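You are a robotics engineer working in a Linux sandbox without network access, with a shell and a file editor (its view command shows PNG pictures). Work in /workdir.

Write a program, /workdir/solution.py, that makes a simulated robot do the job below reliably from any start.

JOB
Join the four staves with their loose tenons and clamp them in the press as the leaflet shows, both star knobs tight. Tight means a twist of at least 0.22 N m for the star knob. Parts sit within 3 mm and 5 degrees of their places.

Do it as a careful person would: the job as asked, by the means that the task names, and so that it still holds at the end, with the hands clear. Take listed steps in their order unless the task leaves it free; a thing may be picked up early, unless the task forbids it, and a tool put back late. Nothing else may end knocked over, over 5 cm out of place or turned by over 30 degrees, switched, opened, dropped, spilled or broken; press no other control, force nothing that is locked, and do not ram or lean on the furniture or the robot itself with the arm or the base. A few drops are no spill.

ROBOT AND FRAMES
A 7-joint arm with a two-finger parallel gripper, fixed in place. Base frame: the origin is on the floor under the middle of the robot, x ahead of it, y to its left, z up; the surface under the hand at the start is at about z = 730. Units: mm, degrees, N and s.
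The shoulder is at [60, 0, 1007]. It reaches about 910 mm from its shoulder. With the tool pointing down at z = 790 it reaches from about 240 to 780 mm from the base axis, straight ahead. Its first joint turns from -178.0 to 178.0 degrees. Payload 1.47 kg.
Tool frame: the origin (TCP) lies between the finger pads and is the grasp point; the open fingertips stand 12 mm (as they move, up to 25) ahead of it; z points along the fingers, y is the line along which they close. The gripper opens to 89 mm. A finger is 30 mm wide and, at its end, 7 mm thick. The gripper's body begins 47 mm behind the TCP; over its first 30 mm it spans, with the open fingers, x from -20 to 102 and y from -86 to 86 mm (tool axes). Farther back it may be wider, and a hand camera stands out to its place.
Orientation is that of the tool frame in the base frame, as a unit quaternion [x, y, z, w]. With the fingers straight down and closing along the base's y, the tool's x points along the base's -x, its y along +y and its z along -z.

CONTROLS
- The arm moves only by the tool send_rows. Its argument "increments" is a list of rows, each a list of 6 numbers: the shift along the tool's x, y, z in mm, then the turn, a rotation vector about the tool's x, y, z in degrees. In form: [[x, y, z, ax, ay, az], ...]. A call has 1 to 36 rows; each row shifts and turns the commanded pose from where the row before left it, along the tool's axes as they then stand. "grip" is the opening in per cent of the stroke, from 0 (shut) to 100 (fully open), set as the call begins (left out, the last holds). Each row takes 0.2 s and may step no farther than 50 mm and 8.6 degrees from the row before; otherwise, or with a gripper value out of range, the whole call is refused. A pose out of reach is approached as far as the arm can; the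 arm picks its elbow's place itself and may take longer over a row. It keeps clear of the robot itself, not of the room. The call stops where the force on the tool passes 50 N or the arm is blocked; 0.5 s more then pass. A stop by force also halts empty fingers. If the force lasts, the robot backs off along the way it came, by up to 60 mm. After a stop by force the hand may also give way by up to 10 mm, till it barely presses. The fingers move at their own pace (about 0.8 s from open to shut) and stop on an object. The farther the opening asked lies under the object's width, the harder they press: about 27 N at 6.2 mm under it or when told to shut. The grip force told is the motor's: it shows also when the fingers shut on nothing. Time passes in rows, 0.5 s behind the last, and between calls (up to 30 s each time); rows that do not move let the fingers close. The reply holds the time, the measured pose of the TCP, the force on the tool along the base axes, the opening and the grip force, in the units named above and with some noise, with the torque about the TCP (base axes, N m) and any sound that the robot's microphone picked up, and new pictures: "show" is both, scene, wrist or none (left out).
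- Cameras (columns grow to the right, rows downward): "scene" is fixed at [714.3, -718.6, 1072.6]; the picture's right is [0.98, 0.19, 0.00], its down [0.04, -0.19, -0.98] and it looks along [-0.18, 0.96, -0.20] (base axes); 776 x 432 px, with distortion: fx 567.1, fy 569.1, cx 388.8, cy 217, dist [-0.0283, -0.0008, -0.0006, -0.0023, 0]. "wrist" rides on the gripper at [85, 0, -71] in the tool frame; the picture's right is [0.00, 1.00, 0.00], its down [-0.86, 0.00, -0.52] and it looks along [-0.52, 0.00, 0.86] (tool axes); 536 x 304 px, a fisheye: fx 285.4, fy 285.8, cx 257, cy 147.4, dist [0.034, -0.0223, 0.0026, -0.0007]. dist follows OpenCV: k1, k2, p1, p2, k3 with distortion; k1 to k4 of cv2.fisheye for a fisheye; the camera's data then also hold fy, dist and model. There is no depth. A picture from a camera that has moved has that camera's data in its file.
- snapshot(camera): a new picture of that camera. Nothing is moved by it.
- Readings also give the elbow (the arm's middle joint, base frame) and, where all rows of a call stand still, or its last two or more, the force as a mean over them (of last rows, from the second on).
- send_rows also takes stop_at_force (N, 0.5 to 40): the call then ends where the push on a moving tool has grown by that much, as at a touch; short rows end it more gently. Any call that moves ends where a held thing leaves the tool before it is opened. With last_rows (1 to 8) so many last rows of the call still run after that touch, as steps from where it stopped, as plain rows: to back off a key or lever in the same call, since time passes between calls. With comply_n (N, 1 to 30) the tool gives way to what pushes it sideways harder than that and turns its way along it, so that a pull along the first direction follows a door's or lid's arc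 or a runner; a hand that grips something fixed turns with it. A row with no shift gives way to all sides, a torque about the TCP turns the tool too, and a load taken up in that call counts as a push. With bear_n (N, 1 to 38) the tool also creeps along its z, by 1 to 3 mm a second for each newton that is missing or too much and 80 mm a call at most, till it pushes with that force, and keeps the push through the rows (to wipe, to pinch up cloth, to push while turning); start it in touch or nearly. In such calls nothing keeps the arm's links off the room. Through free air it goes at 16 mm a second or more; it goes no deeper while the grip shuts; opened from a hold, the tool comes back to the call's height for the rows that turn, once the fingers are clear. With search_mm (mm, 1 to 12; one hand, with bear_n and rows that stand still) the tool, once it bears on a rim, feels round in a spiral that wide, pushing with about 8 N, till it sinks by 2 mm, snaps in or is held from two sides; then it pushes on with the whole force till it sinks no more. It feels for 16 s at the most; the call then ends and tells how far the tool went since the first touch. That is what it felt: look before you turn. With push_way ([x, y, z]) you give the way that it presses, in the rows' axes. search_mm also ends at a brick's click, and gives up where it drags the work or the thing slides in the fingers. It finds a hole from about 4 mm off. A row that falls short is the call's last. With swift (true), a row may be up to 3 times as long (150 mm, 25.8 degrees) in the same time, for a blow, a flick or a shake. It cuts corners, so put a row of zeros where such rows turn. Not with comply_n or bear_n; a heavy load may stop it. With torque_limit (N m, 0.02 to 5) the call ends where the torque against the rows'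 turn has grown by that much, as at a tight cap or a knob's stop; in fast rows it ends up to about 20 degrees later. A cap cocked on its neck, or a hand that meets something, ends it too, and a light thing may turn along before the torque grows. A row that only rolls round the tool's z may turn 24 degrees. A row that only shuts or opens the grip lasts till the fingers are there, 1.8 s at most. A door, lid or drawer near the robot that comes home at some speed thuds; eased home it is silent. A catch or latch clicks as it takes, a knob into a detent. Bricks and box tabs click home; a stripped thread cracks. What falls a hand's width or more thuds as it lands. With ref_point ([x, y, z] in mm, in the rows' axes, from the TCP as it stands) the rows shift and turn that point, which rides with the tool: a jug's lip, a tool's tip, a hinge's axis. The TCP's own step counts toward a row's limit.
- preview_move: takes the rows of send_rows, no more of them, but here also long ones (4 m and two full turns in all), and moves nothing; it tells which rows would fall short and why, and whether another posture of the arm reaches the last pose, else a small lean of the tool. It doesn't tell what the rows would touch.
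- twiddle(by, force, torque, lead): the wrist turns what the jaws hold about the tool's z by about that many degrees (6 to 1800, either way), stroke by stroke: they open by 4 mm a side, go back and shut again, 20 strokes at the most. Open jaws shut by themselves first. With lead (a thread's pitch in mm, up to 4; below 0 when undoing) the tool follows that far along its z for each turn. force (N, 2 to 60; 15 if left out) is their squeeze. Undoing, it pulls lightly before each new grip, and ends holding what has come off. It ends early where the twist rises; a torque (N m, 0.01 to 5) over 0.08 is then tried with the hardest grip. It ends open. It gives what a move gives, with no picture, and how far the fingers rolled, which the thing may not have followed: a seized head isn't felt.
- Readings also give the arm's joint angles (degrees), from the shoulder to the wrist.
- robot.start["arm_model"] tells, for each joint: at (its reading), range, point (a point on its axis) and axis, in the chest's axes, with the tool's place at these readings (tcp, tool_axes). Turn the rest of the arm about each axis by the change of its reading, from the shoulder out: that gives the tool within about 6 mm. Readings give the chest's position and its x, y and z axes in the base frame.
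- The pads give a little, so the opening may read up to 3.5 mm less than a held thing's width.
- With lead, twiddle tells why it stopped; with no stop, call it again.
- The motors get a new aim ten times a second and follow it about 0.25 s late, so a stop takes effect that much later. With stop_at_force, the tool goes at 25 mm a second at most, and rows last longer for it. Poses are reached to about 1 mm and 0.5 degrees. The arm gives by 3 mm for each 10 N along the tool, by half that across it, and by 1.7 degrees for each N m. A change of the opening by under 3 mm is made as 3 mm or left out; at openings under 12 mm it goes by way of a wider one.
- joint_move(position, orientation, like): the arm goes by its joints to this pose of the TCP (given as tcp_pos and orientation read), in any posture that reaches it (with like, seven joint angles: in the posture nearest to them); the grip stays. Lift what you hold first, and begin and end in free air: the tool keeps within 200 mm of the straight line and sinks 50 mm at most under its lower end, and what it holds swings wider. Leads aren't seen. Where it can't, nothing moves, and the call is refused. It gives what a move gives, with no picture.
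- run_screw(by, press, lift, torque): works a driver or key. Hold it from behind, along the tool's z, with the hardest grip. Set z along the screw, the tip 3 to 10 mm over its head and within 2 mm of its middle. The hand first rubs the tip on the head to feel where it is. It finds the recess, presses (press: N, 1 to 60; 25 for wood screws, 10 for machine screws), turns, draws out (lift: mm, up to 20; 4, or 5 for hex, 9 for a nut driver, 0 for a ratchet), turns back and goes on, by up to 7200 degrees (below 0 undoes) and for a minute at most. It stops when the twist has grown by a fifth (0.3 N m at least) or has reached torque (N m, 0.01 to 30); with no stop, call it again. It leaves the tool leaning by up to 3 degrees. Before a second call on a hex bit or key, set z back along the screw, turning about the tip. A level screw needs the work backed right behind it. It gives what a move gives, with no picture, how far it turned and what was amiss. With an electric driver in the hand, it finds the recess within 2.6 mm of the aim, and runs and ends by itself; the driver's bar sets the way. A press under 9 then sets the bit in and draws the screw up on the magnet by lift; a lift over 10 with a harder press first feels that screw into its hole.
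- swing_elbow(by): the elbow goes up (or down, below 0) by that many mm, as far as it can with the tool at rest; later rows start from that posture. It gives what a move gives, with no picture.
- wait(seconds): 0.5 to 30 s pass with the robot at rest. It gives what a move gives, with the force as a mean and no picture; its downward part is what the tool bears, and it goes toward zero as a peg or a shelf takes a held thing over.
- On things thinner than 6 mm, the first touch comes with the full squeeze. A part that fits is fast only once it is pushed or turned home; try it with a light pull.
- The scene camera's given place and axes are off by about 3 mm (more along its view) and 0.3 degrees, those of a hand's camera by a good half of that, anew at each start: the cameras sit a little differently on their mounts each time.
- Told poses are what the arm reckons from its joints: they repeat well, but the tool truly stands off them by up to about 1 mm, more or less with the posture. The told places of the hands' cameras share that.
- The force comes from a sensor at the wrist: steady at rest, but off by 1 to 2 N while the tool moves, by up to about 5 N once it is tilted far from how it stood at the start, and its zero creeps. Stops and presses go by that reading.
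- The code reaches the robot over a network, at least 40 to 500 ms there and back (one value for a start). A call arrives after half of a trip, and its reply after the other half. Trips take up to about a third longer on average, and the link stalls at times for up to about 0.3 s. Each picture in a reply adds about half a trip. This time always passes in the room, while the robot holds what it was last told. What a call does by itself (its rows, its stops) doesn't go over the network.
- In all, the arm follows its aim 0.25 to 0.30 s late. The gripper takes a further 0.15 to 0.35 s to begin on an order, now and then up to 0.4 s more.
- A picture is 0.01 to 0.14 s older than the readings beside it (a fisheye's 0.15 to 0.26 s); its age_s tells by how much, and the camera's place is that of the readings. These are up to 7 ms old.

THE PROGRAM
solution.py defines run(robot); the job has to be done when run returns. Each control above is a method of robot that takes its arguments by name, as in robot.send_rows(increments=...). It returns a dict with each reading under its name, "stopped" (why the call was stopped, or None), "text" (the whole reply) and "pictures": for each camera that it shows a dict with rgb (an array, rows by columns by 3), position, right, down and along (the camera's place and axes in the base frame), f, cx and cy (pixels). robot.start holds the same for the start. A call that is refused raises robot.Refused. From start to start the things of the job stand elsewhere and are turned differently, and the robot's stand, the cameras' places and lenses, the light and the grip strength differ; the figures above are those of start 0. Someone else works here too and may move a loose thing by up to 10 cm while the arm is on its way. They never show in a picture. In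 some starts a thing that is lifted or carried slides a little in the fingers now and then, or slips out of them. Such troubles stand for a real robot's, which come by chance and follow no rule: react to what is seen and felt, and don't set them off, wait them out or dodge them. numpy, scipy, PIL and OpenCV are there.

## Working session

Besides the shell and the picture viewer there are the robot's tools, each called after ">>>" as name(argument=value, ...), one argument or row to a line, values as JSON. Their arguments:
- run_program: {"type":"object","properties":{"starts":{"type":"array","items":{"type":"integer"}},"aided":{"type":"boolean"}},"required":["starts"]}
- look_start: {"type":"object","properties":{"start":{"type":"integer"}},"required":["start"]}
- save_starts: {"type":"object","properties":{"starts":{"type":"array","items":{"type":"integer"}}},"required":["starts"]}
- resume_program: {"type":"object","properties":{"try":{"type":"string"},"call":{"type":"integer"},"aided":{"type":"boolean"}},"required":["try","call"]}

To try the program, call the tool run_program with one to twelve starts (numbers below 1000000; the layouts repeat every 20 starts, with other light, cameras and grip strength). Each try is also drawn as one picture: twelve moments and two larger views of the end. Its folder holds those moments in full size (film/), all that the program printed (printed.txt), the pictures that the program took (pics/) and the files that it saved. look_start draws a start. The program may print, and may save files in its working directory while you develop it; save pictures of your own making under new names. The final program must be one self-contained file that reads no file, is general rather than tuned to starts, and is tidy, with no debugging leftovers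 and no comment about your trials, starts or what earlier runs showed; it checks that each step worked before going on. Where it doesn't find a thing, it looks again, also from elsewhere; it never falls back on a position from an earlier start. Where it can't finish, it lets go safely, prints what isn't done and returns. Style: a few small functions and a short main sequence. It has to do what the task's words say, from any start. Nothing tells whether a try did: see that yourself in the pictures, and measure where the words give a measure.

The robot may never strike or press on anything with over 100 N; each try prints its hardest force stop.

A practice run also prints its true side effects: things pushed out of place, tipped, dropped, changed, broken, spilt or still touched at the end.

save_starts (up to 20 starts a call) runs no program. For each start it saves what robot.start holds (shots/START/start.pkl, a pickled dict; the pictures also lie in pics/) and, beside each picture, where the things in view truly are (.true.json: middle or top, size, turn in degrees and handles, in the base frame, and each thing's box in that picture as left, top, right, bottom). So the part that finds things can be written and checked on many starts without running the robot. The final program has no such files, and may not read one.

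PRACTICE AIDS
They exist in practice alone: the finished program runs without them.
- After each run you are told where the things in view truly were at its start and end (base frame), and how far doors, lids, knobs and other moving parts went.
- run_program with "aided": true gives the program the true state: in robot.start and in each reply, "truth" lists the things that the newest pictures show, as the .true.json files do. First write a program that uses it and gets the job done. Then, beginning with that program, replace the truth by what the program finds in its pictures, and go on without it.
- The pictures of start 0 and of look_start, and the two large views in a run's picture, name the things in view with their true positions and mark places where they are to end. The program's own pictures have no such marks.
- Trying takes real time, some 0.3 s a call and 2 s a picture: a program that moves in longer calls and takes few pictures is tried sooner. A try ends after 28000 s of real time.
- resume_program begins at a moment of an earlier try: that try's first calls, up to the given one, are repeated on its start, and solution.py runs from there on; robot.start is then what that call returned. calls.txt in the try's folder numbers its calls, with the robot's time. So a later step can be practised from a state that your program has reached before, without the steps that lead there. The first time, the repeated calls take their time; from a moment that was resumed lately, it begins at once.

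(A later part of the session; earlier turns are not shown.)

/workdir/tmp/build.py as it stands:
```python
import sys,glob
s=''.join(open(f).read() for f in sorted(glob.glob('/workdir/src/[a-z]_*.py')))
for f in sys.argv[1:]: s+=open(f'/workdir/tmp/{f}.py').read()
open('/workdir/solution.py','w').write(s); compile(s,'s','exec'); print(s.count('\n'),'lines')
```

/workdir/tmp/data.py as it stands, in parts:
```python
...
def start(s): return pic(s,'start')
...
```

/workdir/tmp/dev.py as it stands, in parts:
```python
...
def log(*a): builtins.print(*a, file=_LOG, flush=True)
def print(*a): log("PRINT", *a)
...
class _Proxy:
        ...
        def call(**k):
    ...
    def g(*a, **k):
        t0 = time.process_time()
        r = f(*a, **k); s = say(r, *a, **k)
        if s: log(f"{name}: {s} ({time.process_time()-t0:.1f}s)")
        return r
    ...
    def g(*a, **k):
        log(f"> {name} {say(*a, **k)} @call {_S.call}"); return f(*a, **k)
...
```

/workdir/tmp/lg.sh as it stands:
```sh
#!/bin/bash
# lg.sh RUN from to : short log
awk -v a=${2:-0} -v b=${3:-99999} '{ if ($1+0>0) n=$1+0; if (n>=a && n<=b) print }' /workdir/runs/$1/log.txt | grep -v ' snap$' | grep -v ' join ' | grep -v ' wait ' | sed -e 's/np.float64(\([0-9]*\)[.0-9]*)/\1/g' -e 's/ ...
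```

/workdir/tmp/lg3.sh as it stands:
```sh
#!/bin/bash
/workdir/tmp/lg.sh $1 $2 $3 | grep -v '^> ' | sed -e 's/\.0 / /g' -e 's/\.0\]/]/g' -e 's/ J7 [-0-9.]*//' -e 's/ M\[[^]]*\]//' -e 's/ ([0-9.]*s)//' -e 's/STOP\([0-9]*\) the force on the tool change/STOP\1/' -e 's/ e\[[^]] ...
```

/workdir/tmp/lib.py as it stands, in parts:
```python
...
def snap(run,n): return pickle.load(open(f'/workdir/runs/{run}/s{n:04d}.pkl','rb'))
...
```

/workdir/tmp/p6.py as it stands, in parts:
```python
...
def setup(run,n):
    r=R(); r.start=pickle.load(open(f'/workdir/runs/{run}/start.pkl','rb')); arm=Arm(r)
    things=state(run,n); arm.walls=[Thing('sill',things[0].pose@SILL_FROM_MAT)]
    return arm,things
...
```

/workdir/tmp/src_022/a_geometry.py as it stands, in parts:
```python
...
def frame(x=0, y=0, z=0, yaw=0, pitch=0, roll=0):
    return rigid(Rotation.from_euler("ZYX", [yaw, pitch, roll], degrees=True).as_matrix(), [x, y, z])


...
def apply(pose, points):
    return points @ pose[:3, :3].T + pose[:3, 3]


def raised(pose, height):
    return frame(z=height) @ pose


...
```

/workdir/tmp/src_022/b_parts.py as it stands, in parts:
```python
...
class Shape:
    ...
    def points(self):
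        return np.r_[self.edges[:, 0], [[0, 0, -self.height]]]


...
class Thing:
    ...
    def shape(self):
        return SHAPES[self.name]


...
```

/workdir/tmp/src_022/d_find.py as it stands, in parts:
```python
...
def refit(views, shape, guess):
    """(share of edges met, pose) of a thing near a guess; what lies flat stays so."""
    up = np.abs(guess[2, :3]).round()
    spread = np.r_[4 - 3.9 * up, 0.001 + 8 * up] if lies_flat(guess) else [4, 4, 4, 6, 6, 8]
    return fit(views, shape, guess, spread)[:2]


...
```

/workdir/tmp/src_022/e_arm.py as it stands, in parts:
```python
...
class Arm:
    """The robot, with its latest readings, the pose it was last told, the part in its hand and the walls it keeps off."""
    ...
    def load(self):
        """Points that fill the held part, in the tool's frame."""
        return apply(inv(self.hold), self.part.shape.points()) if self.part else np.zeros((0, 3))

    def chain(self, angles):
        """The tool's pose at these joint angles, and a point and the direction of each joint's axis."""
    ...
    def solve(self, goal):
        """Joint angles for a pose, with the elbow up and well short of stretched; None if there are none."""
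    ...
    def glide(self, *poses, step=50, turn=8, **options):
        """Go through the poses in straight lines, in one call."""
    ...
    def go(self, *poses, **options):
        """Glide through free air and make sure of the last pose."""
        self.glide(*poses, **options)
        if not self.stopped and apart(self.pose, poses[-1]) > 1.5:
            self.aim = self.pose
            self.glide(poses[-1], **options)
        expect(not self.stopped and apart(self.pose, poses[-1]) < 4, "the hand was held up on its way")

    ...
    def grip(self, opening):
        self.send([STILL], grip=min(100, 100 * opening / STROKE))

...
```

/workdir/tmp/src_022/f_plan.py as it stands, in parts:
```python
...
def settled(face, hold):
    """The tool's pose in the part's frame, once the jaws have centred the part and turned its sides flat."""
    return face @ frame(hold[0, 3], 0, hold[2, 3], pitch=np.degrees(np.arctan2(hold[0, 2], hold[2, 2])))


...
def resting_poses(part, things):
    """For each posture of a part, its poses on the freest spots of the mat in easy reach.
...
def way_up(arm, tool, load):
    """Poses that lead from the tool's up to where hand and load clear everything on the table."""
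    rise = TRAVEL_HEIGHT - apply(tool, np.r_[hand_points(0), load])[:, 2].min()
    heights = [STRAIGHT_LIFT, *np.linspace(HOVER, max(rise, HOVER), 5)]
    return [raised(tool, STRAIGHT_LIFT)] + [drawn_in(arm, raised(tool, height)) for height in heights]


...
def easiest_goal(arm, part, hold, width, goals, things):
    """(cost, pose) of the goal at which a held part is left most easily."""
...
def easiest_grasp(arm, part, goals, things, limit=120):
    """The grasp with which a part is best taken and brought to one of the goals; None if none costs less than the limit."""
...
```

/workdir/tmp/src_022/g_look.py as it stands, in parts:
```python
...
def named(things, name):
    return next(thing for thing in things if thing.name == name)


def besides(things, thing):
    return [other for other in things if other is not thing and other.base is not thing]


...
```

```bash
cd /workdir/tmp; bash lg3.sh 022_start403 150 226 | grep -v "^touch" | cut -c1-160
```

```text
 150 send10 {stop_at_force: 2.5} t276 [503.9 119.8 848.3] F[-0.1 1 0] op6 
 151 send6 {stop_at_force: 5} t278 [503.8 119.6 839.7] F[0.1 0.5 1.7] op6 
 152 send1 g22 t280 [503.5 119.5 839.4] F[0 0.2 0.4] op20 
 153 send5 t282 [502.5 119.5 924.7] F[0.2 0.4 0.2] op20 
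 156 send8 t286 [501.9 120.2 1050.1] F[-0.1 0.2 0.1] op20 
refit: tenon met 0.55 [503.6 121.2 828. ] y-89.6 t0 moved [-1.7 -0.6 -0. 0.3] T[504 119 812] y-89 t0 d[2.2 0.4 -1. ]
==== assemble (Step(part=maple landmark=press x=0 z=64 depth=15),) @call 156
refit: maple met 0.64 [478.6 387.9 774.9] y0.9 t0 moved [-0.3 0.9 0. 0.1] T[480 387 757] y1 t0 d[1.4 -1. -0.9]
easiest_grasp: cost 4.4 face [0. 0. 1.] lean 0 at [40. 0. 2.9] open 40
 164 send8 g44 t302 [438.6 386.9 867.5] F[-0.2 0.2 0.3] op40 
refit: maple met 0.82 [478.6 387.8 774.9] y0.7 t0 moved [-0.1 -0.1 0. -0.2] T[480 387 757] y1 t0 d[1.4 -0.8 -0.9]
 167 send4 t305 [438.7 386.8 807.5] F[-0.1 0.4 0.6] op40 
 168 send8 {stop_at_force: 8} t306 [439 387.5 798.3] F[0.2 0 1.6] op40 STOP5
PRINT the fingers were held up over the maple
 169 send8 t309 [438.2 386.5 1050.1] F[-0.2 0.4 0.5] op40 
refit: maple met 0.18 [477.4 385.4 775. ] y0.6 t0 moved [-1.2 -2.4 0. -0.1] T[512 367 757] y1 t0 d[34.4 -18.8 -1. ]
find: maple met 0.69 [510.8 367.7 774.9] y0.7 t0 T[512 367 757] y1 t0 d[1.2 -0.7 -0.9]
easiest_grasp: None
easiest_grasp: None
easiest_grasp: None
easiest_grasp: None
refit: bar met 0.78 [349.1 189.4 762.9] y-90.1 t0 moved [1. -0.5 0. -0.2] T[350 190 751] y-90 t0 d[-0.6 0.9 -0.9]
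easiest_grasp: cost 0 face [0. 0. 1.] lean 0 at [-0. 0. 7.4] open 54
 183 send8 g60 t344 [349 189.4 860.3] F[-0.3 0.8 0.5] op54 
refit: bar met 0.83 [349.3 190.2 762.9] y-90.1 t0 moved [-0.8 0.2 -0. 0. ] T[350 190 751] y-90 t0 d[0.2 0.7 -0.9]
 186 send4 t347 [349.8 190.1 800.4] F[-0.1 0.6 0.4] op54 
 187 send7 {stop_at_force: 8} t349 [349.7 190.1 770.4] F[-0.3 0.5 0.7] op54 
 188 send1 g0 t351 [349.8 190.1 770.5] F[-0.8 -0.1 3.7] op32 
 189 send4 t353 [350 190.4 790.4] F[-0.4 0.3 -1.3] op32 
 190 send12 t356 [350.3 190.1 1053.9] F[-0.2 0.5 -1.2] op32 
 192 send9 t362 [419.1 -188.4 830.1] F[-0.1 0.3 -1.1] op32 
 193 send18 {stop_at_force: 5} t366 [419.5 -188.6 770.5] F[0.2 0.1 0.1] op32 STOP18
 194 send1 g51 t368 [419.4 -188.6 770.5] F[-0.2 0.3 0.2] op46.4 
 195 send5 t369 [419.1 -188.3 855] F[-0.5 0.4 0.2] op46.4 
 196 send8 t372 [418.3 -188.1 1050.4] F[-0.3 0.2 0.3] op46.4 
refit: maple met 0.64 [510.5 367.8 774.9] y0.5 t0 moved [-0.2 0.1 0. -0.1] T[512 367 757] y1 t0 d[1.4 -0.8 -0.9]
easiest_grasp: None
easiest_grasp: None
easiest_grasp: None
easiest_grasp: None
refit: cherry met 0.74 [559.1 530.8 776.9] y-79.2 t0 moved [0. -0.6 0. 0.1] T[560 531 758] y101 t0 d[0. 0.9 -0.9]
easiest_grasp: cost 2 face [0. 0. 1.] lean 8 at [-0.9 0. 4.7] open 40
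 210 send8 g44 t402 [559.9 529.5 872.3] F[0.3 -0.2 0.5] op39.3 
refit: cherry met 0.73 [559.1 532.1 776.9] y-79.2 t0 moved [-1.2 0.2 0. -0. ] T[560 531 758] y101 t0 d[1.2 0.7 -0.9]
 213 send4 t406 [559.7 531.4 811.7] F[-0.1 0.3 0.4] op39.3 
 214 send8 {stop_at_force: 8} t408 [559.7 531 781.9] F[-0.1 0.2 0.6] op39.3 
 215 send1 g0 t410 [559.6 531.1 782] F[-0.3 0.2 0.9] op17.9 
 216 send4 t411 [559.5 530.7 802.5] F[-0.4 0.1 -0.5] op17.9 
 217 send12 t415 [504.8 471.7 1066.8] F[-0.2 0.1 -0.5] op17.9 
218 joint_move EXC it found no way there; nothing moved
219 joint_move EXC it found no way there; nothing moved
220 joint_move EXC it found no way there; nothing moved
PRINT a place is out of reach
221 joint_move EXC it found no way there; nothing moved
PRINT a place is out of reach
222 joint_move EXC it found no way there; nothing moved
223 joint_move EXC it found no way there; nothing moved
224 joint_move EXC it found no way there; nothing moved
PRINT a place is out of reach
225 joint_move EXC it found no way there; nothing moved
226 joint_move EXC it found no way there; nothing moved
PRINT a place is out of reach
```

```bash
cd /workdir/tmp; bash lg3.sh 022_start413 400 441 | cut -c1-160; grep -E "^  (42[5-9]|43[0-9]) " ../runs/022_start413/log.txt | grep -o "J3.*" | head
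```

```text
 400 send1 g0 t724 [227 642.9 780.5] F[-0.6 -0.7 0.4] op17.9 
 401 send4 t726 [227.3 642 800.2] F[-0.5 -0.7 -0.8] op17.9 
 402 send12 t730 [223.2 622.3 1065.4] F[-0.6 -1 -0.7] op17.9 
DROP carry cherry 0.29
 404 send2 t733 [273.8 554.2 1065.2] F[-0.7 -1.1 -0.6] op17.9 
 405 send8 g35 t735 [284.4 565.9 1105] F[-0.6 -1 -0.1] op31.2 heard: thud
 406 send1 g0 t737 [284.4 565.8 1104.9] F[-0.6 -0.9 0] op0 
PRINT the cherry slipped out of the fingers
 407 send1 g15 t739 [284.4 565.8 1104.9] F[-0.6 -0.9 0] op14 
refit: cherry met 0.28 [284. 565.2 1100.7] y-45.1 t3 moved [1.7 -0.8 0.3 -0.1] T[314 600 749] y-27 t90 d[-21.4 50.5 -332.4]
find: cherry met 0.73 [304.8 585.4 748.9] y-26.7 t90 T[314 600 749] y-27 t90 d[1.7 0.1 0.8]
darkness_of_holes: -0.03
darkness_of_holes: 0.00
easiest_grasp: None
easiest_grasp: None
easiest_grasp: cost 11.2 face [0. 1. -0.] lean 45 at [6.5 0. 10.7] open 58
 421 send8 g65 t766 [307.3 603.7 857.7] F[-0.8 -0.6 0.3] op58.4 
refit: cherry met 0.81 [304.9 584.7 748.9] y-26.8 t90 moved [0.4 0. 0.5 0. ] T[314 600 749] y-27 t90 d[1.2 0.1 0.3]
 424 send4 t769 [307.2 603.5 798.4] F[-0.7 -0.3 0.4] op58.4 
 425 send8 {stop_at_force: 8} t772 [307.2 603.6 768.6] F[-0.8 -0.5 0.2] op58.4 
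 426 send1 g0 t774 [307.2 603.6 768.7] F[-1 -0.5 0.6] op36 
 427 send4 t775 [307.3 603.6 788.7] F[-0.7 -0.7 -0.7] op36 
 428 send12 t779 [300 584.3 1053.4] F[-0.8 -0.7 -0.8] op36 
429 joint_move EXC it found no way there; nothing moved
430 joint_move EXC it found no way there; nothing moved
431 joint_move EXC it found no way there; nothing moved
432 joint_move EXC it found no way there; nothing moved
PRINT a place is out of reach
433 joint_move EXC it found no way there; nothing moved
434 joint_move EXC it found no way there; nothing moved
435 joint_move EXC it found no way there; nothing moved
436 joint_move EXC it found no way there; nothing moved
PRINT a place is out of reach
437 joint_move EXC it found no way there; nothing moved
438 joint_move EXC it found no way there; nothing moved
439 joint_move EXC it found no way there; nothing moved
440 joint_move EXC it found no way there; nothing moved
PRINT a place is out of reach
 441 send3 t787 [285 547.6 1113.3] F[-0.7 -0.7 -0.7] op36 
J3 0.7 J7 124.8 
J3 0.7 J7 124.9  mean force: [-0.9, -0.56, 0.46]
J3 0.7 J7 123.9 
J3 -1.7 J7 104.7 
```

```bash
cd /workdir/tmp; grep -E "^  (217|228|229|230|231|232|233) |^22[0-9] |^23[0-9] " ../runs/022_start403/log.txt | cut -c1-220 | head -8; sed -n '216,222p' ../runs/022_start403/calls.txt | cut -c1-330; sed -n '427,433p' ../runs/022_start413/calls.txt | cut -c1-330
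```

```text
  217 send12  t415 [504.8, 471.7, 1066.8] e[ 0.1 -0.7  0.7] F[-0.2, 0.1, -0.5] M[-0.02, -0.03, -0.01] op17.9 J3 -0.7 J7 123.2 
220 joint_move EXC it found no way there; nothing moved
221 joint_move EXC it found no way there; nothing moved
222 joint_move EXC it found no way there; nothing moved
223 joint_move EXC it found no way there; nothing moved
224 joint_move EXC it found no way there; nothing moved
225 joint_move EXC it found no way there; nothing moved
226 joint_move EXC it found no way there; nothing moved
427 775.4 s send_rows
428 778.7 s send_rows
429 786.7 s send_rows
430 792.3 s send_rows
431 795.9 s send_rows
432 799.7 s send_rows
```

```bash
cd /workdir/tmp; cat > p13.py <<'E'
from p8 import *
arm,things=setup('022_start403',160); maple=named(things,'maple'); maple.pose=frame(510.5,367.8,774.9,.5); bar=named(things,'bar'); bar.pose=frame(420,-190,762,120)
part=named(things,'cherry'); c=snap('022_start403',212); others=besides(things,part)
print([(t.name,t.pose[:2,3].round()) for t in others if not t.base])
for k in range(3):
    goals=next(resting_poses(part,others)); g=easiest_grasp(arm,part,goals,others); hold=settled(g.face,g.hold)
    cost,goal=easiest_goal(arm,part,hold,18,goals,others); load=apply(inv(hold),part.shape.points())
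    top=way_up(arm,goal@hold,load)[-1]; start=way_up(arm,part.pose@hold,load)[-1]
    print(start[:3,3],arm.solve(start).round(),'->',top[:3,3],arm.solve(top).round())
arm,things=setup('022_start413',390); part=named(things,'cherry'); others=besides(things,part)
part.pose=refit([VS(snap('022_start413',423))],part.shape,frame(304.9,584.7,748.9,-26.8,0,90))[1]; print(part.pose)
print([(t.name,t.pose[:2,3].round()) for t in others if not t.base])
for k in range(2):
  for goals in resting_poses(part,others):
    if g:=easiest_grasp(arm,part,goals,others):
        hold=settled(g.face,g.hold)
        cost,goal=easiest_goal(arm,part,hold,36,goals,others); load=apply(inv(hold),part.shape.points())
        top=way_up(arm,goal@hold,load)[-1]; start=way_up(arm,part.pose@hold,load)[-1]
        print(start[:3,3],arm.solve(start).round(),'->',top[:3,3],arm.solve(top).round()); break
E
python p13.py
```

```text
[('mat', array([454., 191.])), ('leaflet', array([716., 455.])), ('press', array([504., 190.])), ('block', array([ 540., -104.])), ('maple', array([510., 368.])), ('bar', array([ 420., -190.])), ('beech', array([303., 488.])), ('spacer', array([788., -36.])), ('spacer', array([278.,  -2.])), ('knob', array([445., -19.])), ('knob', array([269.,  90.]))]
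[ 521.48  467.68 1065.74] [ 43.  40.   0.  46.   7.  90. -58.] -> [ 416.86  550.06 1065.74] [ 55.  35.   0.  54.   5.  85. -35.]
[ 505.01  471.83 1065.74] [ 44.  36.   0.  52.   7.  88. 123.] -> [ 471.23  434.74 1065.74] [  49.   20.    0.   76.   -6.   78. -130.]
[ 505.01  471.83 1065.74] [ 44.  36.   0.  52.   7.  88. 123.] -> [ 471.14  512.22 1065.74] [  52.   34.    0.   56.   -3.   83. -158.]
[[  0.89  -0.    -0.45 304.99]
 [ -0.45   0.    -0.89 584.73]
 [  0.     1.    -0.   748.9 ]
 [  0.     0.     0.     1.  ]]
[('mat', array([364., 351.])), ('leaflet', array([353., 736.])), ('press', array([399., 387.])), ('block', array([633., 203.])), ('bar', array([290., 276.])), ('beech', array([119., 538.])), ('spacer', array([688.,  88.])), ('spacer', array([435., 148.])), ('knob', array([552.,  25.])), ('knob', array([239., 206.])), ('tenon', array([355., 645.]))]
[ 299.74  585.2  1053.68] [ 84.  48.   0.  42. -43. 105. 105.] -> [ 214.16  601.05 1145.46] [  82.    2.    0.  102.  -38.   44. -123.]
[ 299.74  585.2  1053.68] [ 84.  48.   0.  42. -43. 105. 105.] -> [ 214.16  601.05 1145.46] [  82.    2.    0.  102.  -38.   44. -123.]
```

```bash
cd /workdir/tmp; cat > x5.py <<'E'

def _run0(robot):
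    arm = Arm(robot)
    def jm(angles, like=True, tag=""):
        angles = np.array(angles, float); goal = arm.chain(angles)[0]; arm.aim = goal; before = arm.angles.round()
        try:
            arm.call("joint_move", position=goal[:3, 3].tolist(), orientation=Rotation.from_matrix(goal[:3, :3]).as_quat().tolist(), **({"like": angles.tolist()} if like else {}))
            log("RES ok ", tag, before, angles, like, arm.angles.round()); return True
        except robot.Refused: log("RES NO ", tag, before, angles, like); return False
    if robot.start["tcp_pos"][0] > 75:
        A = [44, 36, 0, 52, 7, 88, 123]; G = [[49, 20, 0, 76, -6, 78, j] for j in (-130, -100, -70, -40)] + [[52, 34, 0, 56, -3, 83, -158]]
    else:
        A = [84, 48, 0, 42, -43, 105, 105]; G = [[82, 2, 0, 102, -38, 44, j] for j in (-123, -90, -60, 0)]
    for g in G:
        jm(A, tag="home")
        if not jm(g): jm(g, False)
    B = [0, 10, 0, 90, 0, 70]
    for j in (100, 120, 140, 160):
        jm(B + [j], tag="home"); jm(B + [-j])
    for az in (100, 110, 120, 130, 140): jm([az] + B[1:] + [-108])
E
cd ..; python tmp/build.py dev x5
```

```text
1311 lines
```

>>> run_program(
  starts=[403,413],
)

```text
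start 403: the program ran to its end; ended at 105 s after 23 calls; force stops 0; side effects: none; picture: runs/023_start403/film.png
truly, at the start (base frame, mm): walnut stave middle [456.0, 529.0, 761.0], turned 90.0 degrees; loose tenon middle [516.0, -55.0, 760.0], turned -90.0 degrees; loose tenon middle [516.0, -105.0, 760.0], turned -90.0 degrees; maple stave middle [480.0, 387.0, 757.0], turned 1.0 degrees; loose tenon middle [516.0, -155.0, 760.0], turned -90.0 degrees; loose tenon middle [564.0, -55.0, 760.0], turned -90.0 degrees; cherry stave middle [560.0, 531.0, 758.0], turned 101.0 degrees; loose tenon middle [564.0, -105.0, 760.0], turned -90.0 degrees; loose tenon middle [564.0, -155.0, 760.0], turned -90.0 degrees; beech stave middle [304.0, 488.0, 759.0], turned 88.0 degrees; clamp bar middle [350.0, 190.0, 751.0], turned -90.0 degrees; nylon spacer middle [277.0, -3.0, 735.0], turned -45.0 degrees; nylon spacer middle [788.0, -37.0, 735.0], turned -16.0 degrees; star knob middle [445.0, -20.0, 752.0], turned 3.0 degrees; star knob middle [277.0, 89.0, 744.0], turned -140.0 degrees
truly, at the end (base frame, mm): walnut stave middle [456.0, 529.0, 761.0], turned 90.0 degrees; loose tenon middle [516.0, -55.0, 760.0], turned -90.0 degrees; loose tenon middle [516.0, -105.0, 760.0], turned -90.0 degrees; maple stave middle [480.0, 387.0, 757.0], turned 1.0 degrees; loose tenon middle [516.0, -155.0, 760.0], turned -90.0 degrees; loose tenon middle [564.0, -55.0, 760.0], turned -90.0 degrees; cherry stave middle [560.0, 531.0, 758.0], turned 101.0 degrees; loose tenon middle [564.0, -105.0, 760.0], turned -90.0 degrees; loose tenon middle [564.0, -155.0, 760.0], turned -90.0 degrees; beech stave middle [304.0, 488.0, 759.0], turned 88.0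 degrees; clamp bar middle [350.0, 190.0, 751.0], turned -90.0 degrees; nylon spacer middle [277.0, -3.0, 735.0], turned -45.0 degrees; nylon spacer middle [788.0, -37.0, 735.0], turned -16.0 degrees; star knob middle [445.0, -20.0, 752.0], turned 3.0 degrees; star knob middle [277.0, 89.0, 744.0], turned -140.0 degrees

start 413: the program ran to its end; ended at 88 s after 21 calls; force stops 0; side effects: none; picture: runs/023_start413/film.png
truly, at the start (base frame, mm): walnut stave middle [173.0, 590.0, 761.0], turned -45.0 degrees; loose tenon middle [581.0, 220.0, 760.0], turned -45.0 degrees; loose tenon middle [616.0, 185.0, 760.0], turned -45.0 degrees; maple stave middle [19.0, 477.0, 757.0], turned 141.0 degrees; loose tenon middle [651.0, 149.0, 760.0], turned -45.0 degrees; loose tenon middle [614.0, 254.0, 760.0], turned -45.0 degrees; cherry stave middle [226.0, 643.0, 758.0], turned -45.0 degrees; loose tenon middle [650.0, 218.0, 760.0], turned -45.0 degrees; loose tenon middle [685.0, 183.0, 760.0], turned -45.0 degrees; beech stave middle [120.0, 537.0, 759.0], turned -45.0 degrees; clamp bar middle [290.0, 276.0, 751.0], turned -45.0 degrees; nylon spacer middle [435.0, 148.0, 745.0], turned 180.0 degrees; nylon spacer middle [687.0, 86.0, 745.0], turned 24.0 degrees; star knob middle [244.0, 213.0, 744.0], turned -45.0 degrees; star knob middle [552.0, 24.0, 752.0], turned -131.0 degrees; striped board parts board middle [364.0, 350.0, 735.0], turned -45.0 degrees
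truly, at the end (base frame, mm): walnut stave middle [173.0, 590.0, 761.0], turned -45.0 degrees; loose tenon middle [581.0, 220.0, 760.0], turned -45.0 degrees; loose tenon middle [616.0, 185.0, 760.0], turned -45.0 degrees; maple stave middle [19.0, 477.0, 757.0], turned 141.0 degrees; loose tenon middle [651.0, 149.0, 760.0], turned -45.0 degrees; loose tenon middle [614.0, 254.0, 760.0], turned -45.0 degrees; cherry stave middle [226.0, 643.0, 758.0], turned -45.0 degrees; loose tenon middle [650.0, 218.0, 760.0], turned -45.0 degrees; loose tenon middle [685.0, 183.0, 760.0], turned -45.0 degrees; beech stave middle [120.0, 537.0, 759.0], turned -45.0 degrees; clamp bar middle [290.0, 276.0, 751.0], turned -45.0 degrees; nylon spacer middle [435.0, 148.0, 745.0], turned 180.0 degrees; nylon spacer middle [687.0, 86.0, 745.0], turned 24.0 degrees; star knob middle [244.0, 213.0, 744.0], turned -45.0 degrees; star knob middle [552.0, 24.0, 752.0], turned -131.0 degrees
```

```bash
cd /workdir; for s in 403 413; do grep RES runs/023_start$s/log.txt | sed 's/\. */ /g' | cut -c1-150; echo; done
```

```text
RES ok  home [ 85 -12 0 112 0 80 -94 ] [ 44 36 0 52 7 88 123 ] True [ 46 36 -3 52 9 88 122 ]
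RES ok   [ 46 36 -3 52 9 88 122 ] [  49 20 0 76 -6 78 -130 ] True [  47 20 2 76 -7 78 -129 ]
RES ok  home [  47 20 2 76 -7 78 -129 ] [ 44 36 0 52 7 88 123 ] True [ 44 36 -0 52 7 88 123 ]
RES ok   [ 44 36 -0 52 7 88 123 ] [  49 20 0 76 -6 78 -100 ] True [  47 20 2 76 -7 78 -100 ]
RES ok  home [  47 20 2 76 -7 78 -100 ] [ 44 36 0 52 7 88 123 ] True [ 46 36 -4 52 9 88 122 ]
RES ok   [ 46 36 -4 52 9 88 122 ] [ 49 20 0 76 -6 78 -70 ] True [ 46 20 4 76 -7 78 -69 ]
RES ok  home [ 46 20 4 76 -7 78 -69 ] [ 44 36 0 52 7 88 123 ] True [ 44 36 -0 52 7 88 123 ]
RES ok   [ 44 36 -0 52 7 88 123 ] [ 49 20 0 76 -6 78 -40 ] True [ 48 20 2 76 -7 78 -40 ]
RES ok  home [ 48 20 2 76 -7 78 -40 ] [ 44 36 0 52 7 88 123 ] True [ 45 36 -3 52 9 88 122 ]
RES ok   [ 45 36 -3 52 9 88 122 ] [  52 34 0 56 -3 83 -158 ] True [  50 34 4 56 -6 83 -157 ]
RES ok  home [  50 34 4 56 -6 83 -157 ] [  0 10 0 90 0 70 100 ] True [ 3 10 -3 90 1 70 99 ]
RES ok   [ 3 10 -3 90 1 70 99 ] [   0 10 0 90 0 70 -100 ] True [ -4 10 4 90 -1 70 -99 ]
RES ok  home [ -4 10 4 90 -1 70 -99 ] [  0 10 0 90 0 70 120 ] True [  5 10 -5 90 1 70 119 ]
RES ok   [  5 10 -5 90 1 70 119 ] [   0 10 0 90 0 70 -120 ] True [  -4 10 5 90 -1 70 -119 ]
RES ok  home [  -4 10 5 90 -1 70 -119 ] [  0 10 0 90 0 70 140 ] True [  2 10 -2 90 0 70 140 ]
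RES ok   [  2 10 -2 90 0 70 140 ] [   0 10 0 90 0 70 -140 ] True [  -5 10 6 90 -1 70 -139 ]
RES ok  home [  -5 10 6 90 -1 70 -139 ] [  0 10 0 90 0 70 160 ] True [  3 10 -3 90 1 70 160 ]
RES ok   [  3 10 -3 90 1 70 160 ] [   0 10 0 90 0 70 -160 ] True [  -6 10 6 90 -1 70 -159 ]
RES NO   [  -6 10 6 90 -1 70 -159 ] [ 100 10 0 90 0 70 -108 ] True
RES ok   [  -6 10 6 90 -1 70 -159 ] [ 110 10 0 90 0 70 -108 ] True [ 106 10 5 90 -1 70 -108 ]
RES NO   [ 106 10 5 90 -1 70 -108 ] [ 120 10 0 90 0 70 -108 ] True
RES NO   [ 106 10 5 90 -1 70 -108 ] [ 130 10 0 90 0 70 -108 ] True
RES NO   [ 106 10 5 90 -1 70 -108 ] [ 140 10 0 90 0 70 -108 ] True

RES ok  home [ 91 -6 1 112 0 74 -88 ] [ 84 48 0 42 -43 105 105 ] True [ 85 48 -4 41 -40 105 104 ]
RES ok   [ 85 48 -4 41 -40 105 104 ] [  82 2 0 102 -38 44 -123 ] True [  75 2 7 102 -38 44 -123 ]
RES ok  home [  75 2 7 102 -38 44 -123 ] [ 84 48 0 42 -43 105 105 ] True [ 84 48 -1 43 -42 104 105 ]
RES ok   [ 84 48 -1 43 -42 104 105 ] [ 82 2 0 102 -38 44 -90 ] True [ 74 2 8 102 -39 44 -90 ]
RES ok  home [ 74 2 8 102 -39 44 -90 ] [ 84 48 0 42 -43 105 105 ] True [ 86 48 -6 43 -39 104 104 ]
RES ok   [ 86 48 -6 43 -39 104 104 ] [ 82 2 0 102 -38 44 -60 ] True [ 79 2 4 102 -38 44 -60 ]
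RES ok  home [ 79 2 4 102 -38 44 -60 ] [ 84 48 0 42 -43 105 105 ] True [ 85 48 -2 42 -41 105 104 ]
RES ok   [ 85 48 -2 42 -41 105 104 ] [ 82 2 0 102 -38 44 0 ] True [ 76 2 6 102 -39 44 0 ]
RES ok  home [ 76 2 6 102 -39 44 0 ] [  0 10 0 90 0 70 100 ] True [  2 10 -3 90 1 70 100 ]
RES ok   [  2 10 -3 90 1 70 100 ] [   0 10 0 90 0 70 -100 ] True [  -5 10 5 90 -1 70 -100 ]
RES ok  home [  -5 10 5 90 -1 70 -100 ] [  0 10 0 90 0 70 120 ] True [  3 10 -3 90 1 70 120 ]
RES ok   [  3 10 -3 90 1 70 120 ] [   0 10 0 90 0 70 -120 ] True [  -1 10 1 90 -0 70 -120 ]
RES ok  home [  -1 10 1 90 -0 70 -120 ] [  0 10 0 90 0 70 140 ] True [  2 10 -2 90 0 70 140 ]
RES ok   [  2 10 -2 90 0 70 140 ] [   0 10 0 90 0 70 -140 ] True [  -5 10 5 90 -1 70 -139 ]
RES ok  home [  -5 10 5 90 -1 70 -139 ] [  0 10 0 90 0 70 160 ] True [  1 10 -1 90 0 70 160 ]
RES ok   [  1 10 -1 90 0 70 160 ] [   0 10 0 90 0 70 -160 ] True [  -1 10 1 90 -0 70 -160 ]
RES ok   [  -1 10 1 90 -0 70 -160 ] [ 100 10 0 90 0 70 -108 ] True [ 102 10 -2 90 0 70 -108 ]
RES ok   [ 102 10 -2 90 0 70 -108 ] [ 110 10 0 90 0 70 -108 ] True [ 106 10 5 90 -1 70 -107 ]
RES NO   [ 106 10 5 90 -1 70 -107 ] [ 120 10 0 90 0 70 -108 ] True
RES NO   [ 106 10 5 90 -1 70 -107 ] [ 130 10 0 90 0 70 -108 ] True
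RES NO   [ 106 10 5 90 -1 70 -107 ] [ 140 10 0 90 0 70 -108 ] True
```

```bash
cd /workdir/tmp; cat > j1.py <<'E'
import glob,re
out=[]
for f in glob.glob('/workdir/runs/0[12][0-9]_start*/log.txt'):
    last=None
    for l in open(f):
        m=re.search(r'^  \d+ (\w+).* t\d+ (\[.*?\]) .*op([\d.]+) J3 \S+ J7 (\S+)',l)
        if m:
            op,j=float(m[3]),float(m[4])
            if m[1]=='join' and last and last[2]: out.append((abs(j-last[0]),op,f[14:26],last[0],j))
            g=re.search(r"'grip': ([\d.]+)",l); last=(j,op,(float(g[1])==0) if g else last and last[2])
out.sort(reverse=True)
for o in out[:25]: print(o)
print([round(o[0]) for o in out if 17<o[1]<19 or 31<o[1]<33][:30])
E
python j1.py
```

```text
(289.79999999999995, 37.6, '019_start303', -161.2, 128.6)
(285.9, 41.6, '021_start407', -155.1, 130.8)
(263.7, 55.2, '019_start303', -153.5, 110.2)
(262.1, 55.6, '021_start407', 104.0, -158.1)
(261.4, 55.9, '021_start407', -157.5, 103.9)
(260.9, 0.0, '021_start401', 147.1, -113.8)
(260.2, 37.1, '021_start408', 170.6, -89.6)
(257.0, 36.0, '022_start414', 137.5, -119.5)
(255.8, 23.7, '021_start410', 149.5, -106.3)
(254.8, 37.2, '021_start402', 165.3, -89.5)
(253.20000000000002, 24.0, '021_start407', 103.9, -149.3)
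(251.60000000000002, 55.2, '022_start401', 84.3, -167.3)
(251.6, 37.6, '022_start401', -167.5, 84.1)
(250.4, 37.2, '021_start410', 144.8, -105.6)
(250.2, 55.2, '022_start401', -166.0, 84.2)
(249.7, 55.2, '019_start303', 110.1, -139.6)
(247.6, 55.5, '016_start201', 83.9, -163.7)
(245.70000000000002, 56.2, '016_start213', 83.4, -162.3)
(245.39999999999998, 55.1, '019_start315', 78.8, -166.6)
(244.4, 56.1, '015_start17/', 77.9, -166.5)
(244.4, 55.9, '021_start407', 103.9, -140.5)
(244.0, 37.2, '021_start412', 147.5, -96.5)
(243.29999999999998, 23.9, '019_start311', -87.6, 155.7)
(242.10000000000002, 22.8, '016_start215', -83.8, 158.3)
(241.4, 55.2, '021_start404', 72.4, -169.0)
[237, 227, 227, 227, 215, 214, 214, 204, 200, 198, 197, 188, 178, 178, 176, 175, 175, 174, 174, 173, 173, 173, 172, 171, 171, 171, 170, 170, 170, 170]
```

```bash
cd /workdir/tmp; cat > x5.py <<'E'

def _run0(robot):
    arm = Arm(robot)
    def jm(angles, like=True, tag=""):
        angles = np.array(angles, float); goal = arm.chain(angles)[0]; arm.aim = goal; before = arm.angles.round()
        try:
            arm.call("joint_move", position=goal[:3, 3].tolist(), orientation=Rotation.from_matrix(goal[:3, :3]).as_quat().tolist(), **({"like": angles.tolist()} if like else {}))
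            log("RES ok ", tag, before, angles, like, arm.angles.round()); return True
        except robot.Refused as e: log("RES NO ", tag, before, angles, like, e); return False
    A = [44, 36, 0, 52, 7, 88, 123]; G = [[49, 20, 0, 76, -6, 78, j] for j in (-130, -100, -70, -40, 60)] + [[52, 34, 0, 56, -3, 83, -158]]
    tool = pickle.load(open("/workdir/runs/022_start403/s0212.pkl", "rb"))["tool"]
    jm(A); arm.grip(40); arm.go(raised(tool, 60), tool); arm.glide(raised(tool, -90), step=5, stop_at_force=8); arm.grip(0); log("RES op", arm.opening)
    arm.go(raised(arm.pose, 100), arm.chain(np.array(A, float))[0])
    for g in G:
        if jm(g) or jm(g, False): jm(A, tag="home")
    for j in (0, -100, -130, -160, 0, 123, 160, -160): jm(A[:6] + [j])
    B = [10, 0, 0, 90, 0, 80]
    for j in (120, 160):
        jm(B + [j], tag="home"); jm(B + [-j])
E
cd ..; python tmp/build.py dev x5
```

```text
1310 lines
```

>>> run_program(
  starts=[403],
  aided=true,
)

```text
start 403: the program ran to its end; ended at 90 s after 33 calls; force stops 0; side effects: press cherry is still touched; picture: runs/024_start403/film.png
truly, at the start (base frame, mm): walnut stave middle [456.0, 529.0, 761.0], turned 90.0 degrees; loose tenon middle [516.0, -55.0, 760.0], turned -90.0 degrees; loose tenon middle [516.0, -105.0, 760.0], turned -90.0 degrees; maple stave middle [480.0, 387.0, 757.0], turned 1.0 degrees; loose tenon middle [516.0, -155.0, 760.0], turned -90.0 degrees; loose tenon middle [564.0, -55.0, 760.0], turned -90.0 degrees; cherry stave middle [560.0, 531.0, 758.0], turned 101.0 degrees; loose tenon middle [564.0, -105.0, 760.0], turned -90.0 degrees; loose tenon middle [564.0, -155.0, 760.0], turned -90.0 degrees; beech stave middle [304.0, 488.0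, 759.0], turned 88.0 degrees; clamp bar middle [350.0, 190.0, 751.0], turned -90.0 degrees; nylon spacer middle [277.0, -3.0, 735.0], turned -45.0 degrees; nylon spacer middle [788.0, -37.0, 735.0], turned -16.0 degrees; star knob middle [445.0, -20.0, 752.0], turned 3.0 degrees; star knob middle [277.0, 89.0, 744.0], turned -140.0 degrees
truly, at the end (base frame, mm): walnut stave middle [456.0, 529.0, 761.0], turned 90.0 degrees; loose tenon middle [516.0, -55.0, 760.0], turned -90.0 degrees; loose tenon middle [516.0, -105.0, 760.0], turned -90.0 degrees; maple stave middle [480.0, 387.0, 757.0], turned 1.0 degrees; loose tenon middle [516.0, -155.0, 760.0], turned -90.0 degrees; loose tenon middle [564.0, -55.0, 760.0], turned -90.0 degrees; cherry stave middle [567.0, 89.0, 1126.0], turned -10.0 degrees; loose tenon middle [564.0, -105.0, 760.0], turned -90.0 degrees; loose tenon middle [564.0, -155.0, 760.0], turned -90.0 degrees; beech stave middle [304.0, 488.0, 759.0], turned 88.0 degrees; clamp bar middle [350.0, 190.0, 751.0], turned -90.0 degrees; nylon spacer middle [277.0, -3.0, 735.0], turned -45.0 degrees; nylon spacer middle [788.0, -37.0, 735.0], turned -16.0 degrees; star knob middle [445.0, -20.0, 752.0], turned 3.0 degrees; star knob middle [277.0, 89.0, 744.0], turned -140.0 degrees; panel press middle [505.0, 190.0, 854.0], turned -90.0 degrees
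```

```bash
cd /workdir; grep -E "RES|Error" runs/024_start403/log.txt | sed 's/\. */ /g' | cut -c1-170
```

```text
RES ok   [ 85 -12 0 112 0 80 -94 ] [ 44 36 0 52 7 88 123 ] True [ 46 36 -3 52 9 88 122 ]
RES op 17 9
RES NO   [ 42 36 3 53 6 87 124 ] [  49 20 0 76 -6 78 -130 ] True it found no way there; nothing moved
RES ok   [ 42 36 3 53 6 87 124 ] [  49 20 0 76 -6 78 -130 ] False [   1 45 84 73 -53 95 -106 ]
RES NO  home [   1 45 84 73 -53 95 -106 ] [ 44 36 0 52 7 88 123 ] True it found no way there; nothing moved
RES ok   [   1 45 84 73 -53 95 -106 ] [  49 20 0 76 -6 78 -100 ] True [ 47 20 2 76 -7 78 -99 ]
RES NO  home [ 47 20 2 76 -7 78 -99 ] [ 44 36 0 52 7 88 123 ] True it found no way there; nothing moved
RES ok   [ 47 20 2 76 -7 78 -99 ] [ 49 20 0 76 -6 78 -70 ] True [ 50 20 -1 76 -6 78 -70 ]
RES NO  home [ 50 20 -1 76 -6 78 -70 ] [ 44 36 0 52 7 88 123 ] True it found no way there; nothing moved
RES ok   [ 50 20 -1 76 -6 78 -70 ] [ 49 20 0 76 -6 78 -40 ] True [ 48 20 1 76 -6 78 -40 ]
RES NO  home [ 48 20 1 76 -6 78 -40 ] [ 44 36 0 52 7 88 123 ] True it found no way there; nothing moved
RES ok   [ 48 20 1 76 -6 78 -40 ] [49 20 0 76 -6 78 60 ] True [50 20 -1 76 -6 78 60 ]
RES ok  home [50 20 -1 76 -6 78 60 ] [ 44 36 0 52 7 88 123 ] True [ 46 36 -3 52 9 88 122 ]
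RES NO   [ 46 36 -3 52 9 88 122 ] [  52 34 0 56 -3 83 -158 ] True it found no way there; nothing moved
RES ok   [ 46 36 -3 52 9 88 122 ] [  52 34 0 56 -3 83 -158 ] False [  21 67 107 51 -87 112 -135 ]
RES ok  home [  21 67 107 51 -87 112 -135 ] [ 44 36 0 52 7 88 123 ] True [ 43 36 2 52 6 88 123 ]
RES ok   [ 43 36 2 52 6 88 123 ] [44 36 0 52 7 88 0 ] True [44 36 1 52 6 88 0 ]
RES ok   [44 36 1 52 6 88 0 ] [  44 36 0 52 7 88 -100 ] True [ 43 36 3 52 5 88 -99 ]
RES ok   [ 43 36 3 52 5 88 -99 ] [  44 36 0 52 7 88 -130 ] True [  44 36 -0 52 7 88 -130 ]
RES ok   [  44 36 -0 52 7 88 -130 ] [  44 36 0 52 7 88 -160 ] True [  41 36 5 52 4 88 -158 ]
RES ok   [  41 36 5 52 4 88 -158 ] [44 36 0 52 7 88 0 ] True [44 36 1 52 7 88 0 ]
RES ok   [44 36 1 52 7 88 0 ] [ 44 36 0 52 7 88 123 ] True [ 45 36 -2 52 8 88 123 ]
RES ok   [ 45 36 -2 52 8 88 123 ] [ 44 36 0 52 7 88 160 ] True [ 46 36 -3 52 9 89 159 ]
RES NO   [ 46 36 -3 52 9 89 159 ] [  44 36 0 52 7 88 -160 ] True it found no way there; nothing moved
RES ok  home [ 46 36 -3 52 9 89 159 ] [ 10 0 0 90 0 80 120 ] True [ 12 0 -2 90 -0 80 120 ]
RES ok   [ 12 0 -2 90 -0 80 120 ] [  10 0 0 90 0 80 -120 ] True [   7 0 3 90 0 80 -120 ]
RES ok  home [   7 0 3 90 0 80 -120 ] [ 10 0 0 90 0 80 160 ] True [ 14 0 -4 90 -0 80 160 ]
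RES ok   [ 14 0 -4 90 -0 80 160 ] [  10 0 0 90 0 80 -160 ] True [   3 -0 7 90 0 80 -160 ]
```

```bash
cd /workdir/tmp
bash lg3.sh 022_start411 222 262 | cut -c1-150; grep -n "DROP" ../runs/022_start411/log.txt
```

```text
 222 send8 t414 [563 -306.1 1070.4] F[-0.9 -0.3 0.3] op6 
 225 snap tenon T[375 14 1042] y-90 t8 d[-2.2 0.2 1.1]
refit: press met 0.67 [504. -61.4 782.3] y-90.3 t0 moved [-0.6 -0.4 -0. -0. ] T[505 -60 854] y-90 t0 d[-1.4 1. 92.7]
 227 send5 t423 [508.2 -131.9 903.3] F[-0.8 -0.1 -0.2] op6 
 229 snap tenon T[509 -130 873] y-88 t0 d[-2.2 0.9 0.3]
refit: walnut met 0.45 [506.6 -62.3 812.3] y-89.2 t0 moved [0.2 0.2 0. -0.6] T[505 -62 798] y90 t3 d[-0.3 -1.6 6.7]
 230 send16 t428 [514.4 -131.8 869.7] F[-0.7 -0.3 -0.1] op6 
 231 send16 {stop_at_force: 2.5} t430 [514.3 -132 867.8] F[-0.8 0.2 0.2] op6 STOP4
touch: 24.9 off [-3.7 0.7 0. ]
 232 send5 t432 [513 -132 872.2] F[-0.6 -0.1 0.2] op6 
 233 send18 {stop_at_force: 7} t434 [514 -131.8 867.6] F[-0.5 0.2 0.5] op6 STOP9
touch: 24.7 off [-3.5 0.4 0.1]
 234 send6 t436 [506.8 -132.3 873] F[-0.5 0 -0.1] op6 
 235 send10 {stop_at_force: 2.5} t439 [507.5 -132 867.6] F[-0.1 0.2 0.1] op6 STOP6
touch: 24.7 off [-3.6 -0.1 -0.2]
 236 send4 t440 [507.2 -130.7 872.4] F[-0.8 -0.3 -0.2] op6 
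 237 send10 {stop_at_force: 2.5} t442 [507.6 -130.2 867.5] F[-1 -0.5 0.8] op6 STOP7
touch: 24.6 off [-3. 0.1 -0. ]
 238 send5 t444 [506.2 -131.8 872.6] F[-0.6 0 -0.1] op6 
 239 send10 {stop_at_force: 2.5} t446 [506.4 -131.6 867.7] F[-1 0.2 0.5] op6 STOP7
touch: 24.8 off [-3.2 -0.3 -0. ]
 240 send4 t448 [507.3 -131.7 871.9] F[-0.4 0 -0.3] op6 
 241 send9 {stop_at_force: 2.5} t450 [507.4 -131.3 867.5] F[-0.8 -0.4 0.4] op6 STOP6
touch: 24.6 off [-2.9 -0.1 0.2]
 242 send5 t452 [507.2 -132.4 873.1] F[-0.6 -0.1 -0.4] op6 
 243 send10 {stop_at_force: 2.5} t454 [507.7 -132.2 867.3] F[-0.8 -0.1 0] op6 STOP6
touch: 24.4 off [-3.8 0.1 0. ]
 244 send5 t456 [508.5 -131.3 872.9] F[-0.9 -0.2 0] op6 
 245 send10 {stop_at_force: 2.5} t458 [508.8 -131.3 867.8] F[-0.7 0.1 0.4] op6 STOP7
touch: 24.9 off [-3. 0.3 -0. ]
 246 send4 t460 [506.8 -133.4 872.5] F[-0.6 -0.1 -0.4] op6 
 247 send9 {stop_at_force: 2.5} t462 [507.7 -133.5 867.5] F[-0.4 -0.2 0.2] op6 STOP6
touch: 24.6 off [-3.9 0.1 0. ]
 248 send3 {bear_n: 10 search_mm: 4} t474 [503.8 -133.9 851.1] F[-0.6 -0.2 0.6] op6 STOP3 it sank and bears again or 
 249 send1 g22 t476 [503.8 -133.9 851.1] F[-0.5 -0.3 -0.4] op20.1 
 250 send5 t477 [503.7 -130.2 935.6] F[-0.3 0 -0.1] op20.1 
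 253 send8 t482 [504.2 -129.6 1051.3] F[-0.4 -0.3 -0.1] op20.1 
refit: tenon met 0.40 [509.7 -131.1 827.3] y-90.6 t0 moved [-1.2 2.1 -0. -1.4] T[505 -133 822] y-89 t3 d[1.9 -4.6 9.7]
PRINT the tenon does not sit in its place
refit: press met 0.75 [504.6 -61.7 782.3] y-90 t0 moved [0.3 0.6 0. 0.2] T[505 -60 854] y-90 t0 d[-1.7 0.4 92.7]
727:DROP carry tenon 0.16
1062:DROP lift maple 112
```

```bash
cd /workdir/tmp; bash lg3.sh 022_start411 52 200 | grep -vE "send[0-9]+ t|^refit: press" | sed -e 's/ t[0-9]* \[/ [/' | cut -c1-140 | head -120
```

```text
find: press met 0.50 [504.4 -57.2 781.9] y-90.6 t0 T-
find: press met 0.52 [503.2 -57.9 781.9] y-90.5 t0 T[505 -60 854] y-90 t0 d[2.1 1.8 93.1]
find: press met 0.70 [503.8 -57.6 781.9] y-90.6 t0 T-
calibrate: [1.2 0.69 -5.13 -0.22 0.04 -0.29] [504.6 -61.1 782.3] y-90.3 t0 T[505 -60 854] y-90 t0 d[-1.1 0.4 92.7]
refit: mat met 0.55 [454.6 -61. 740.2] y-90.1 t0 moved [-0. -3.1 -0.1 0.2] T-
find: block met 0.88 [539.1 -355.9 757.3] y-90.3 t0 T-
find: walnut met 0.76 [467.2 225.9 782.2] y86.5 t0 T[467 227 761] y-93 t0 d[1. 0.2 -0.2]
find: maple met 0.80 [315.4 274.1 774.2] y-90.1 t0 T[315 275 757] y-90 t0 d[-0.9 -0.4 -0.2]
find: cherry met 0.80 [565.3 243.5 776.2] y-90.3 t0 T[565 245 758] y-90 t0 d[-1.5 -0.4 -0.2]
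find: bar met 0.77 [311.3 -288.2 762.2] y-78.6 t0 T[312 -288 751] y102 t0 d[-0.1 0.7 -0.2]
find: beech met 0.80 [405.8 332.1 778.3] y-81.3 t0 T[405 333 759] y-81 t0 d[-1.1 -0.7 -0.3]
find: spacer met 0.80 [462.2 -293.7 750.2] y-36.2 t0 T[463 -293 745] y-91 t0 d[0.3 1. -0.2]
find: spacer met 0.78 [442.4 -249.6 750.2] y-33.3 t0 T[443 -249 745] y71 t0 d[0.1 0.8 -0.2]
find: knob met 0.70 [419.6 -458.4 763.2] y-1.1 t0 T[421 -458 752] y-60 t0 d[1.4 0.4 0.3]
find: knob met 0.75 [728.3 -465.9 753.2] y-27.6 t0 T[731 -464 741] y92 t0 d[1.5 3. -0.7]
==== assemble (Step(part=walnut landmark=press x=0 z=30 depth=12),) @call 122
refit: walnut met 0.73 [467.1 225.8 782.2] y86.5 t0 moved [-0.2 0. 0. -0.1] T[467 227 761] y-93 t0 d[1.2 0.2 -0.2]
darkness_of_holes: 0.00
easiest_grasp: cost 4.4 face [0. 0. 1.] lean 0 at [40. 0. 2.9] open 40
 130 send8 g44 [464.8 185.7 875.4] F[-0.7 0.1 0] op39.9 
refit: walnut met 0.83 [467.5 225.2 782.2] y86.4 t0 moved [-0.5 -0.4 0. -0.1] T[467 227 761] y-93 t0 d[1.7 0.6 -0.2]
 134 send8 {stop_at_force: 8} [465.3 185.6 784.8] F[-0.4 -0.6 0.2] op39.9 
 135 send1 g0 [465.2 185.7 785] F[-0.3 -0.5 -0.3] op18 
 140 snap walnut T[376 52 1047] y-90 t0 d[2. -0.6 0.8]
 144 snap walnut T[506 -61 852] y90 t0 d[-0.2 1.3 0.8]
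 146 send16 {stop_at_force: 2.5} [498.9 -21.1 827.1] F[-0.3 -0.2 -0.8] op18 STOP11
touch: 12 off [-0.7 0. 0. ]
 148 send9 {stop_at_force: 2.5} [505.1 -22.3 826.3] F[-0.7 -0.2 -1.1] op18 STOP6
touch: 11.2 off [0.5 -0.2 0. ]
 150 send9 {stop_at_force: 2.5} [504.7 -20.2 826.6] F[-0.3 -0.4 -0.2] op18 STOP6
touch: 11.5 off [-0.4 0.2 0. ]
 152 send9 {stop_at_force: 2.5} [504 -22 826.9] F[-0.4 -0.3 -0.3] op18 STOP6
touch: 11.8 off [0.2 0. -0.1]
 154 send10 {stop_at_force: 2.5} [504.6 -21.6 826.9] F[-0.7 0.2 0.4] op18 STOP6
touch: 11.8 off [-0.2 0. 0.3]
 156 send9 {stop_at_force: 2.5} [505.5 -22.2 826.8] F[-0.8 0.1 0.9] op18 STOP5
touch: 11.7 off [0.4 -0.3 -0.5]
 158 send10 {stop_at_force: 2.5} [505.1 -21.8 826.8] F[-0.4 -0.3 -0.3] op18 STOP7
touch: 11.7 off [-0. 0.7 0.4]
 160 send10 {stop_at_force: 2.5} [505.4 -22.4 827] F[-1.4 0.1 1] op18 STOP6
touch: 11.9 off [-0.6 -0.5 -0.1]
 161 send3 {bear_n: 10 search_mm: 4} [504.2 -23.2 818.1] F[-0.6 -0.1 0.5] op18 STOP3 it sank and bears again or 
 162 send3 {stop_at_force: 5} [504.3 -23.1 818.1] F[-0.4 -0.2 -0.2] op18 STOP3
 163 send3 {stop_at_force: 5} [504.4 -23 818.1] F[-0.7 -0.3 0] op18 STOP3
 164 send3 {stop_at_force: 5} [504.4 -22.9 818] F[-0.9 0 0.5] op18 STOP3
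 165 send3 {stop_at_force: 5} [504.4 -22.8 818] F[-1.1 -0.4 0.5] op18 STOP3
 166 send3 {stop_at_force: 5} [504.4 -22.7 818] F[-0.7 -0.5 0.1] op18 STOP3
 167 send3 {stop_at_force: 5} [504.4 -22.7 818] F[-1 -0.4 0.5] op18 STOP3
 168 send3 {stop_at_force: 5} [504.3 -22.8 818.2] F[-0.9 -0.3 0.3] op18 STOP3
 169 send1 g35 [504.3 -22.8 818.2] F[-0.8 -0.2 0.2] op32.4 
refit: walnut met 0.59 [504.1 -60.2 812.3] y-90.4 t0 moved [-1.2 -0.6 0. -0.1] T[505 -62 798] y90 t3 d[1.8 0.9 6.7]
==== assemble (Step(part=tenon landmark=walnut x=-70 z=15 depth=15),) @call 173
refit: block met 0.92 [538.9 -356.1 757.3] y-90.4 t0 moved [0.2 -0.2 0. -0.1] T[540 -355 749] y-90 t0 d[-1.1 1.1 0.2]
easiest_grasp: cost 0 face [0. 0. 1.] lean 0 at [-0. 0. 12.5] open 28
 181 send8 g31 [515.2 -305.6 877.7] F[-0.3 -0.3 -0.2] op27.6 
refit: block met 0.91 [538.8 -355.4 757.3] y-90.3 t0 moved [-0.8 -0.1 0. 0.2] T[540 -355 749] y-90 t0 d[-0.4 1.2 0.2]
 185 send8 {stop_at_force: 8} [515.3 -305.2 787.5] F[-0.5 -0.2 0.2] op27.6 
 186 send1 g0 [515.3 -305.2 787.6] F[-0.4 -0.1 0.2] op6 
 191 snap tenon T[375 -130 1041] y-90 t1 d[-0.5 0.6 0.7]
 195 snap tenon T[505 9 874] y-90 t1 d[-0.7 -0. 0.8]
refit: walnut met 0.48 [506.9 -62.7 812.3] y-88.6 t0 moved [0.7 2.5 0. 1.7] T[505 -62 798] y90 t3 d[-0.8 -1.9 6.7]
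 197 send16 {stop_at_force: 2.5} [499.8 7.4 856.9] F[-0.9 -0.1 0.4] op6 STOP9
touch: 17.3 off [-0.2 -0.6 0.1]
 199 send10 {stop_at_force: 2.5} [505.4 7 856] F[-0.3 0 -0.2] op6 STOP7
touch: 16.4 off [0.4 -0.2 0.1]
```

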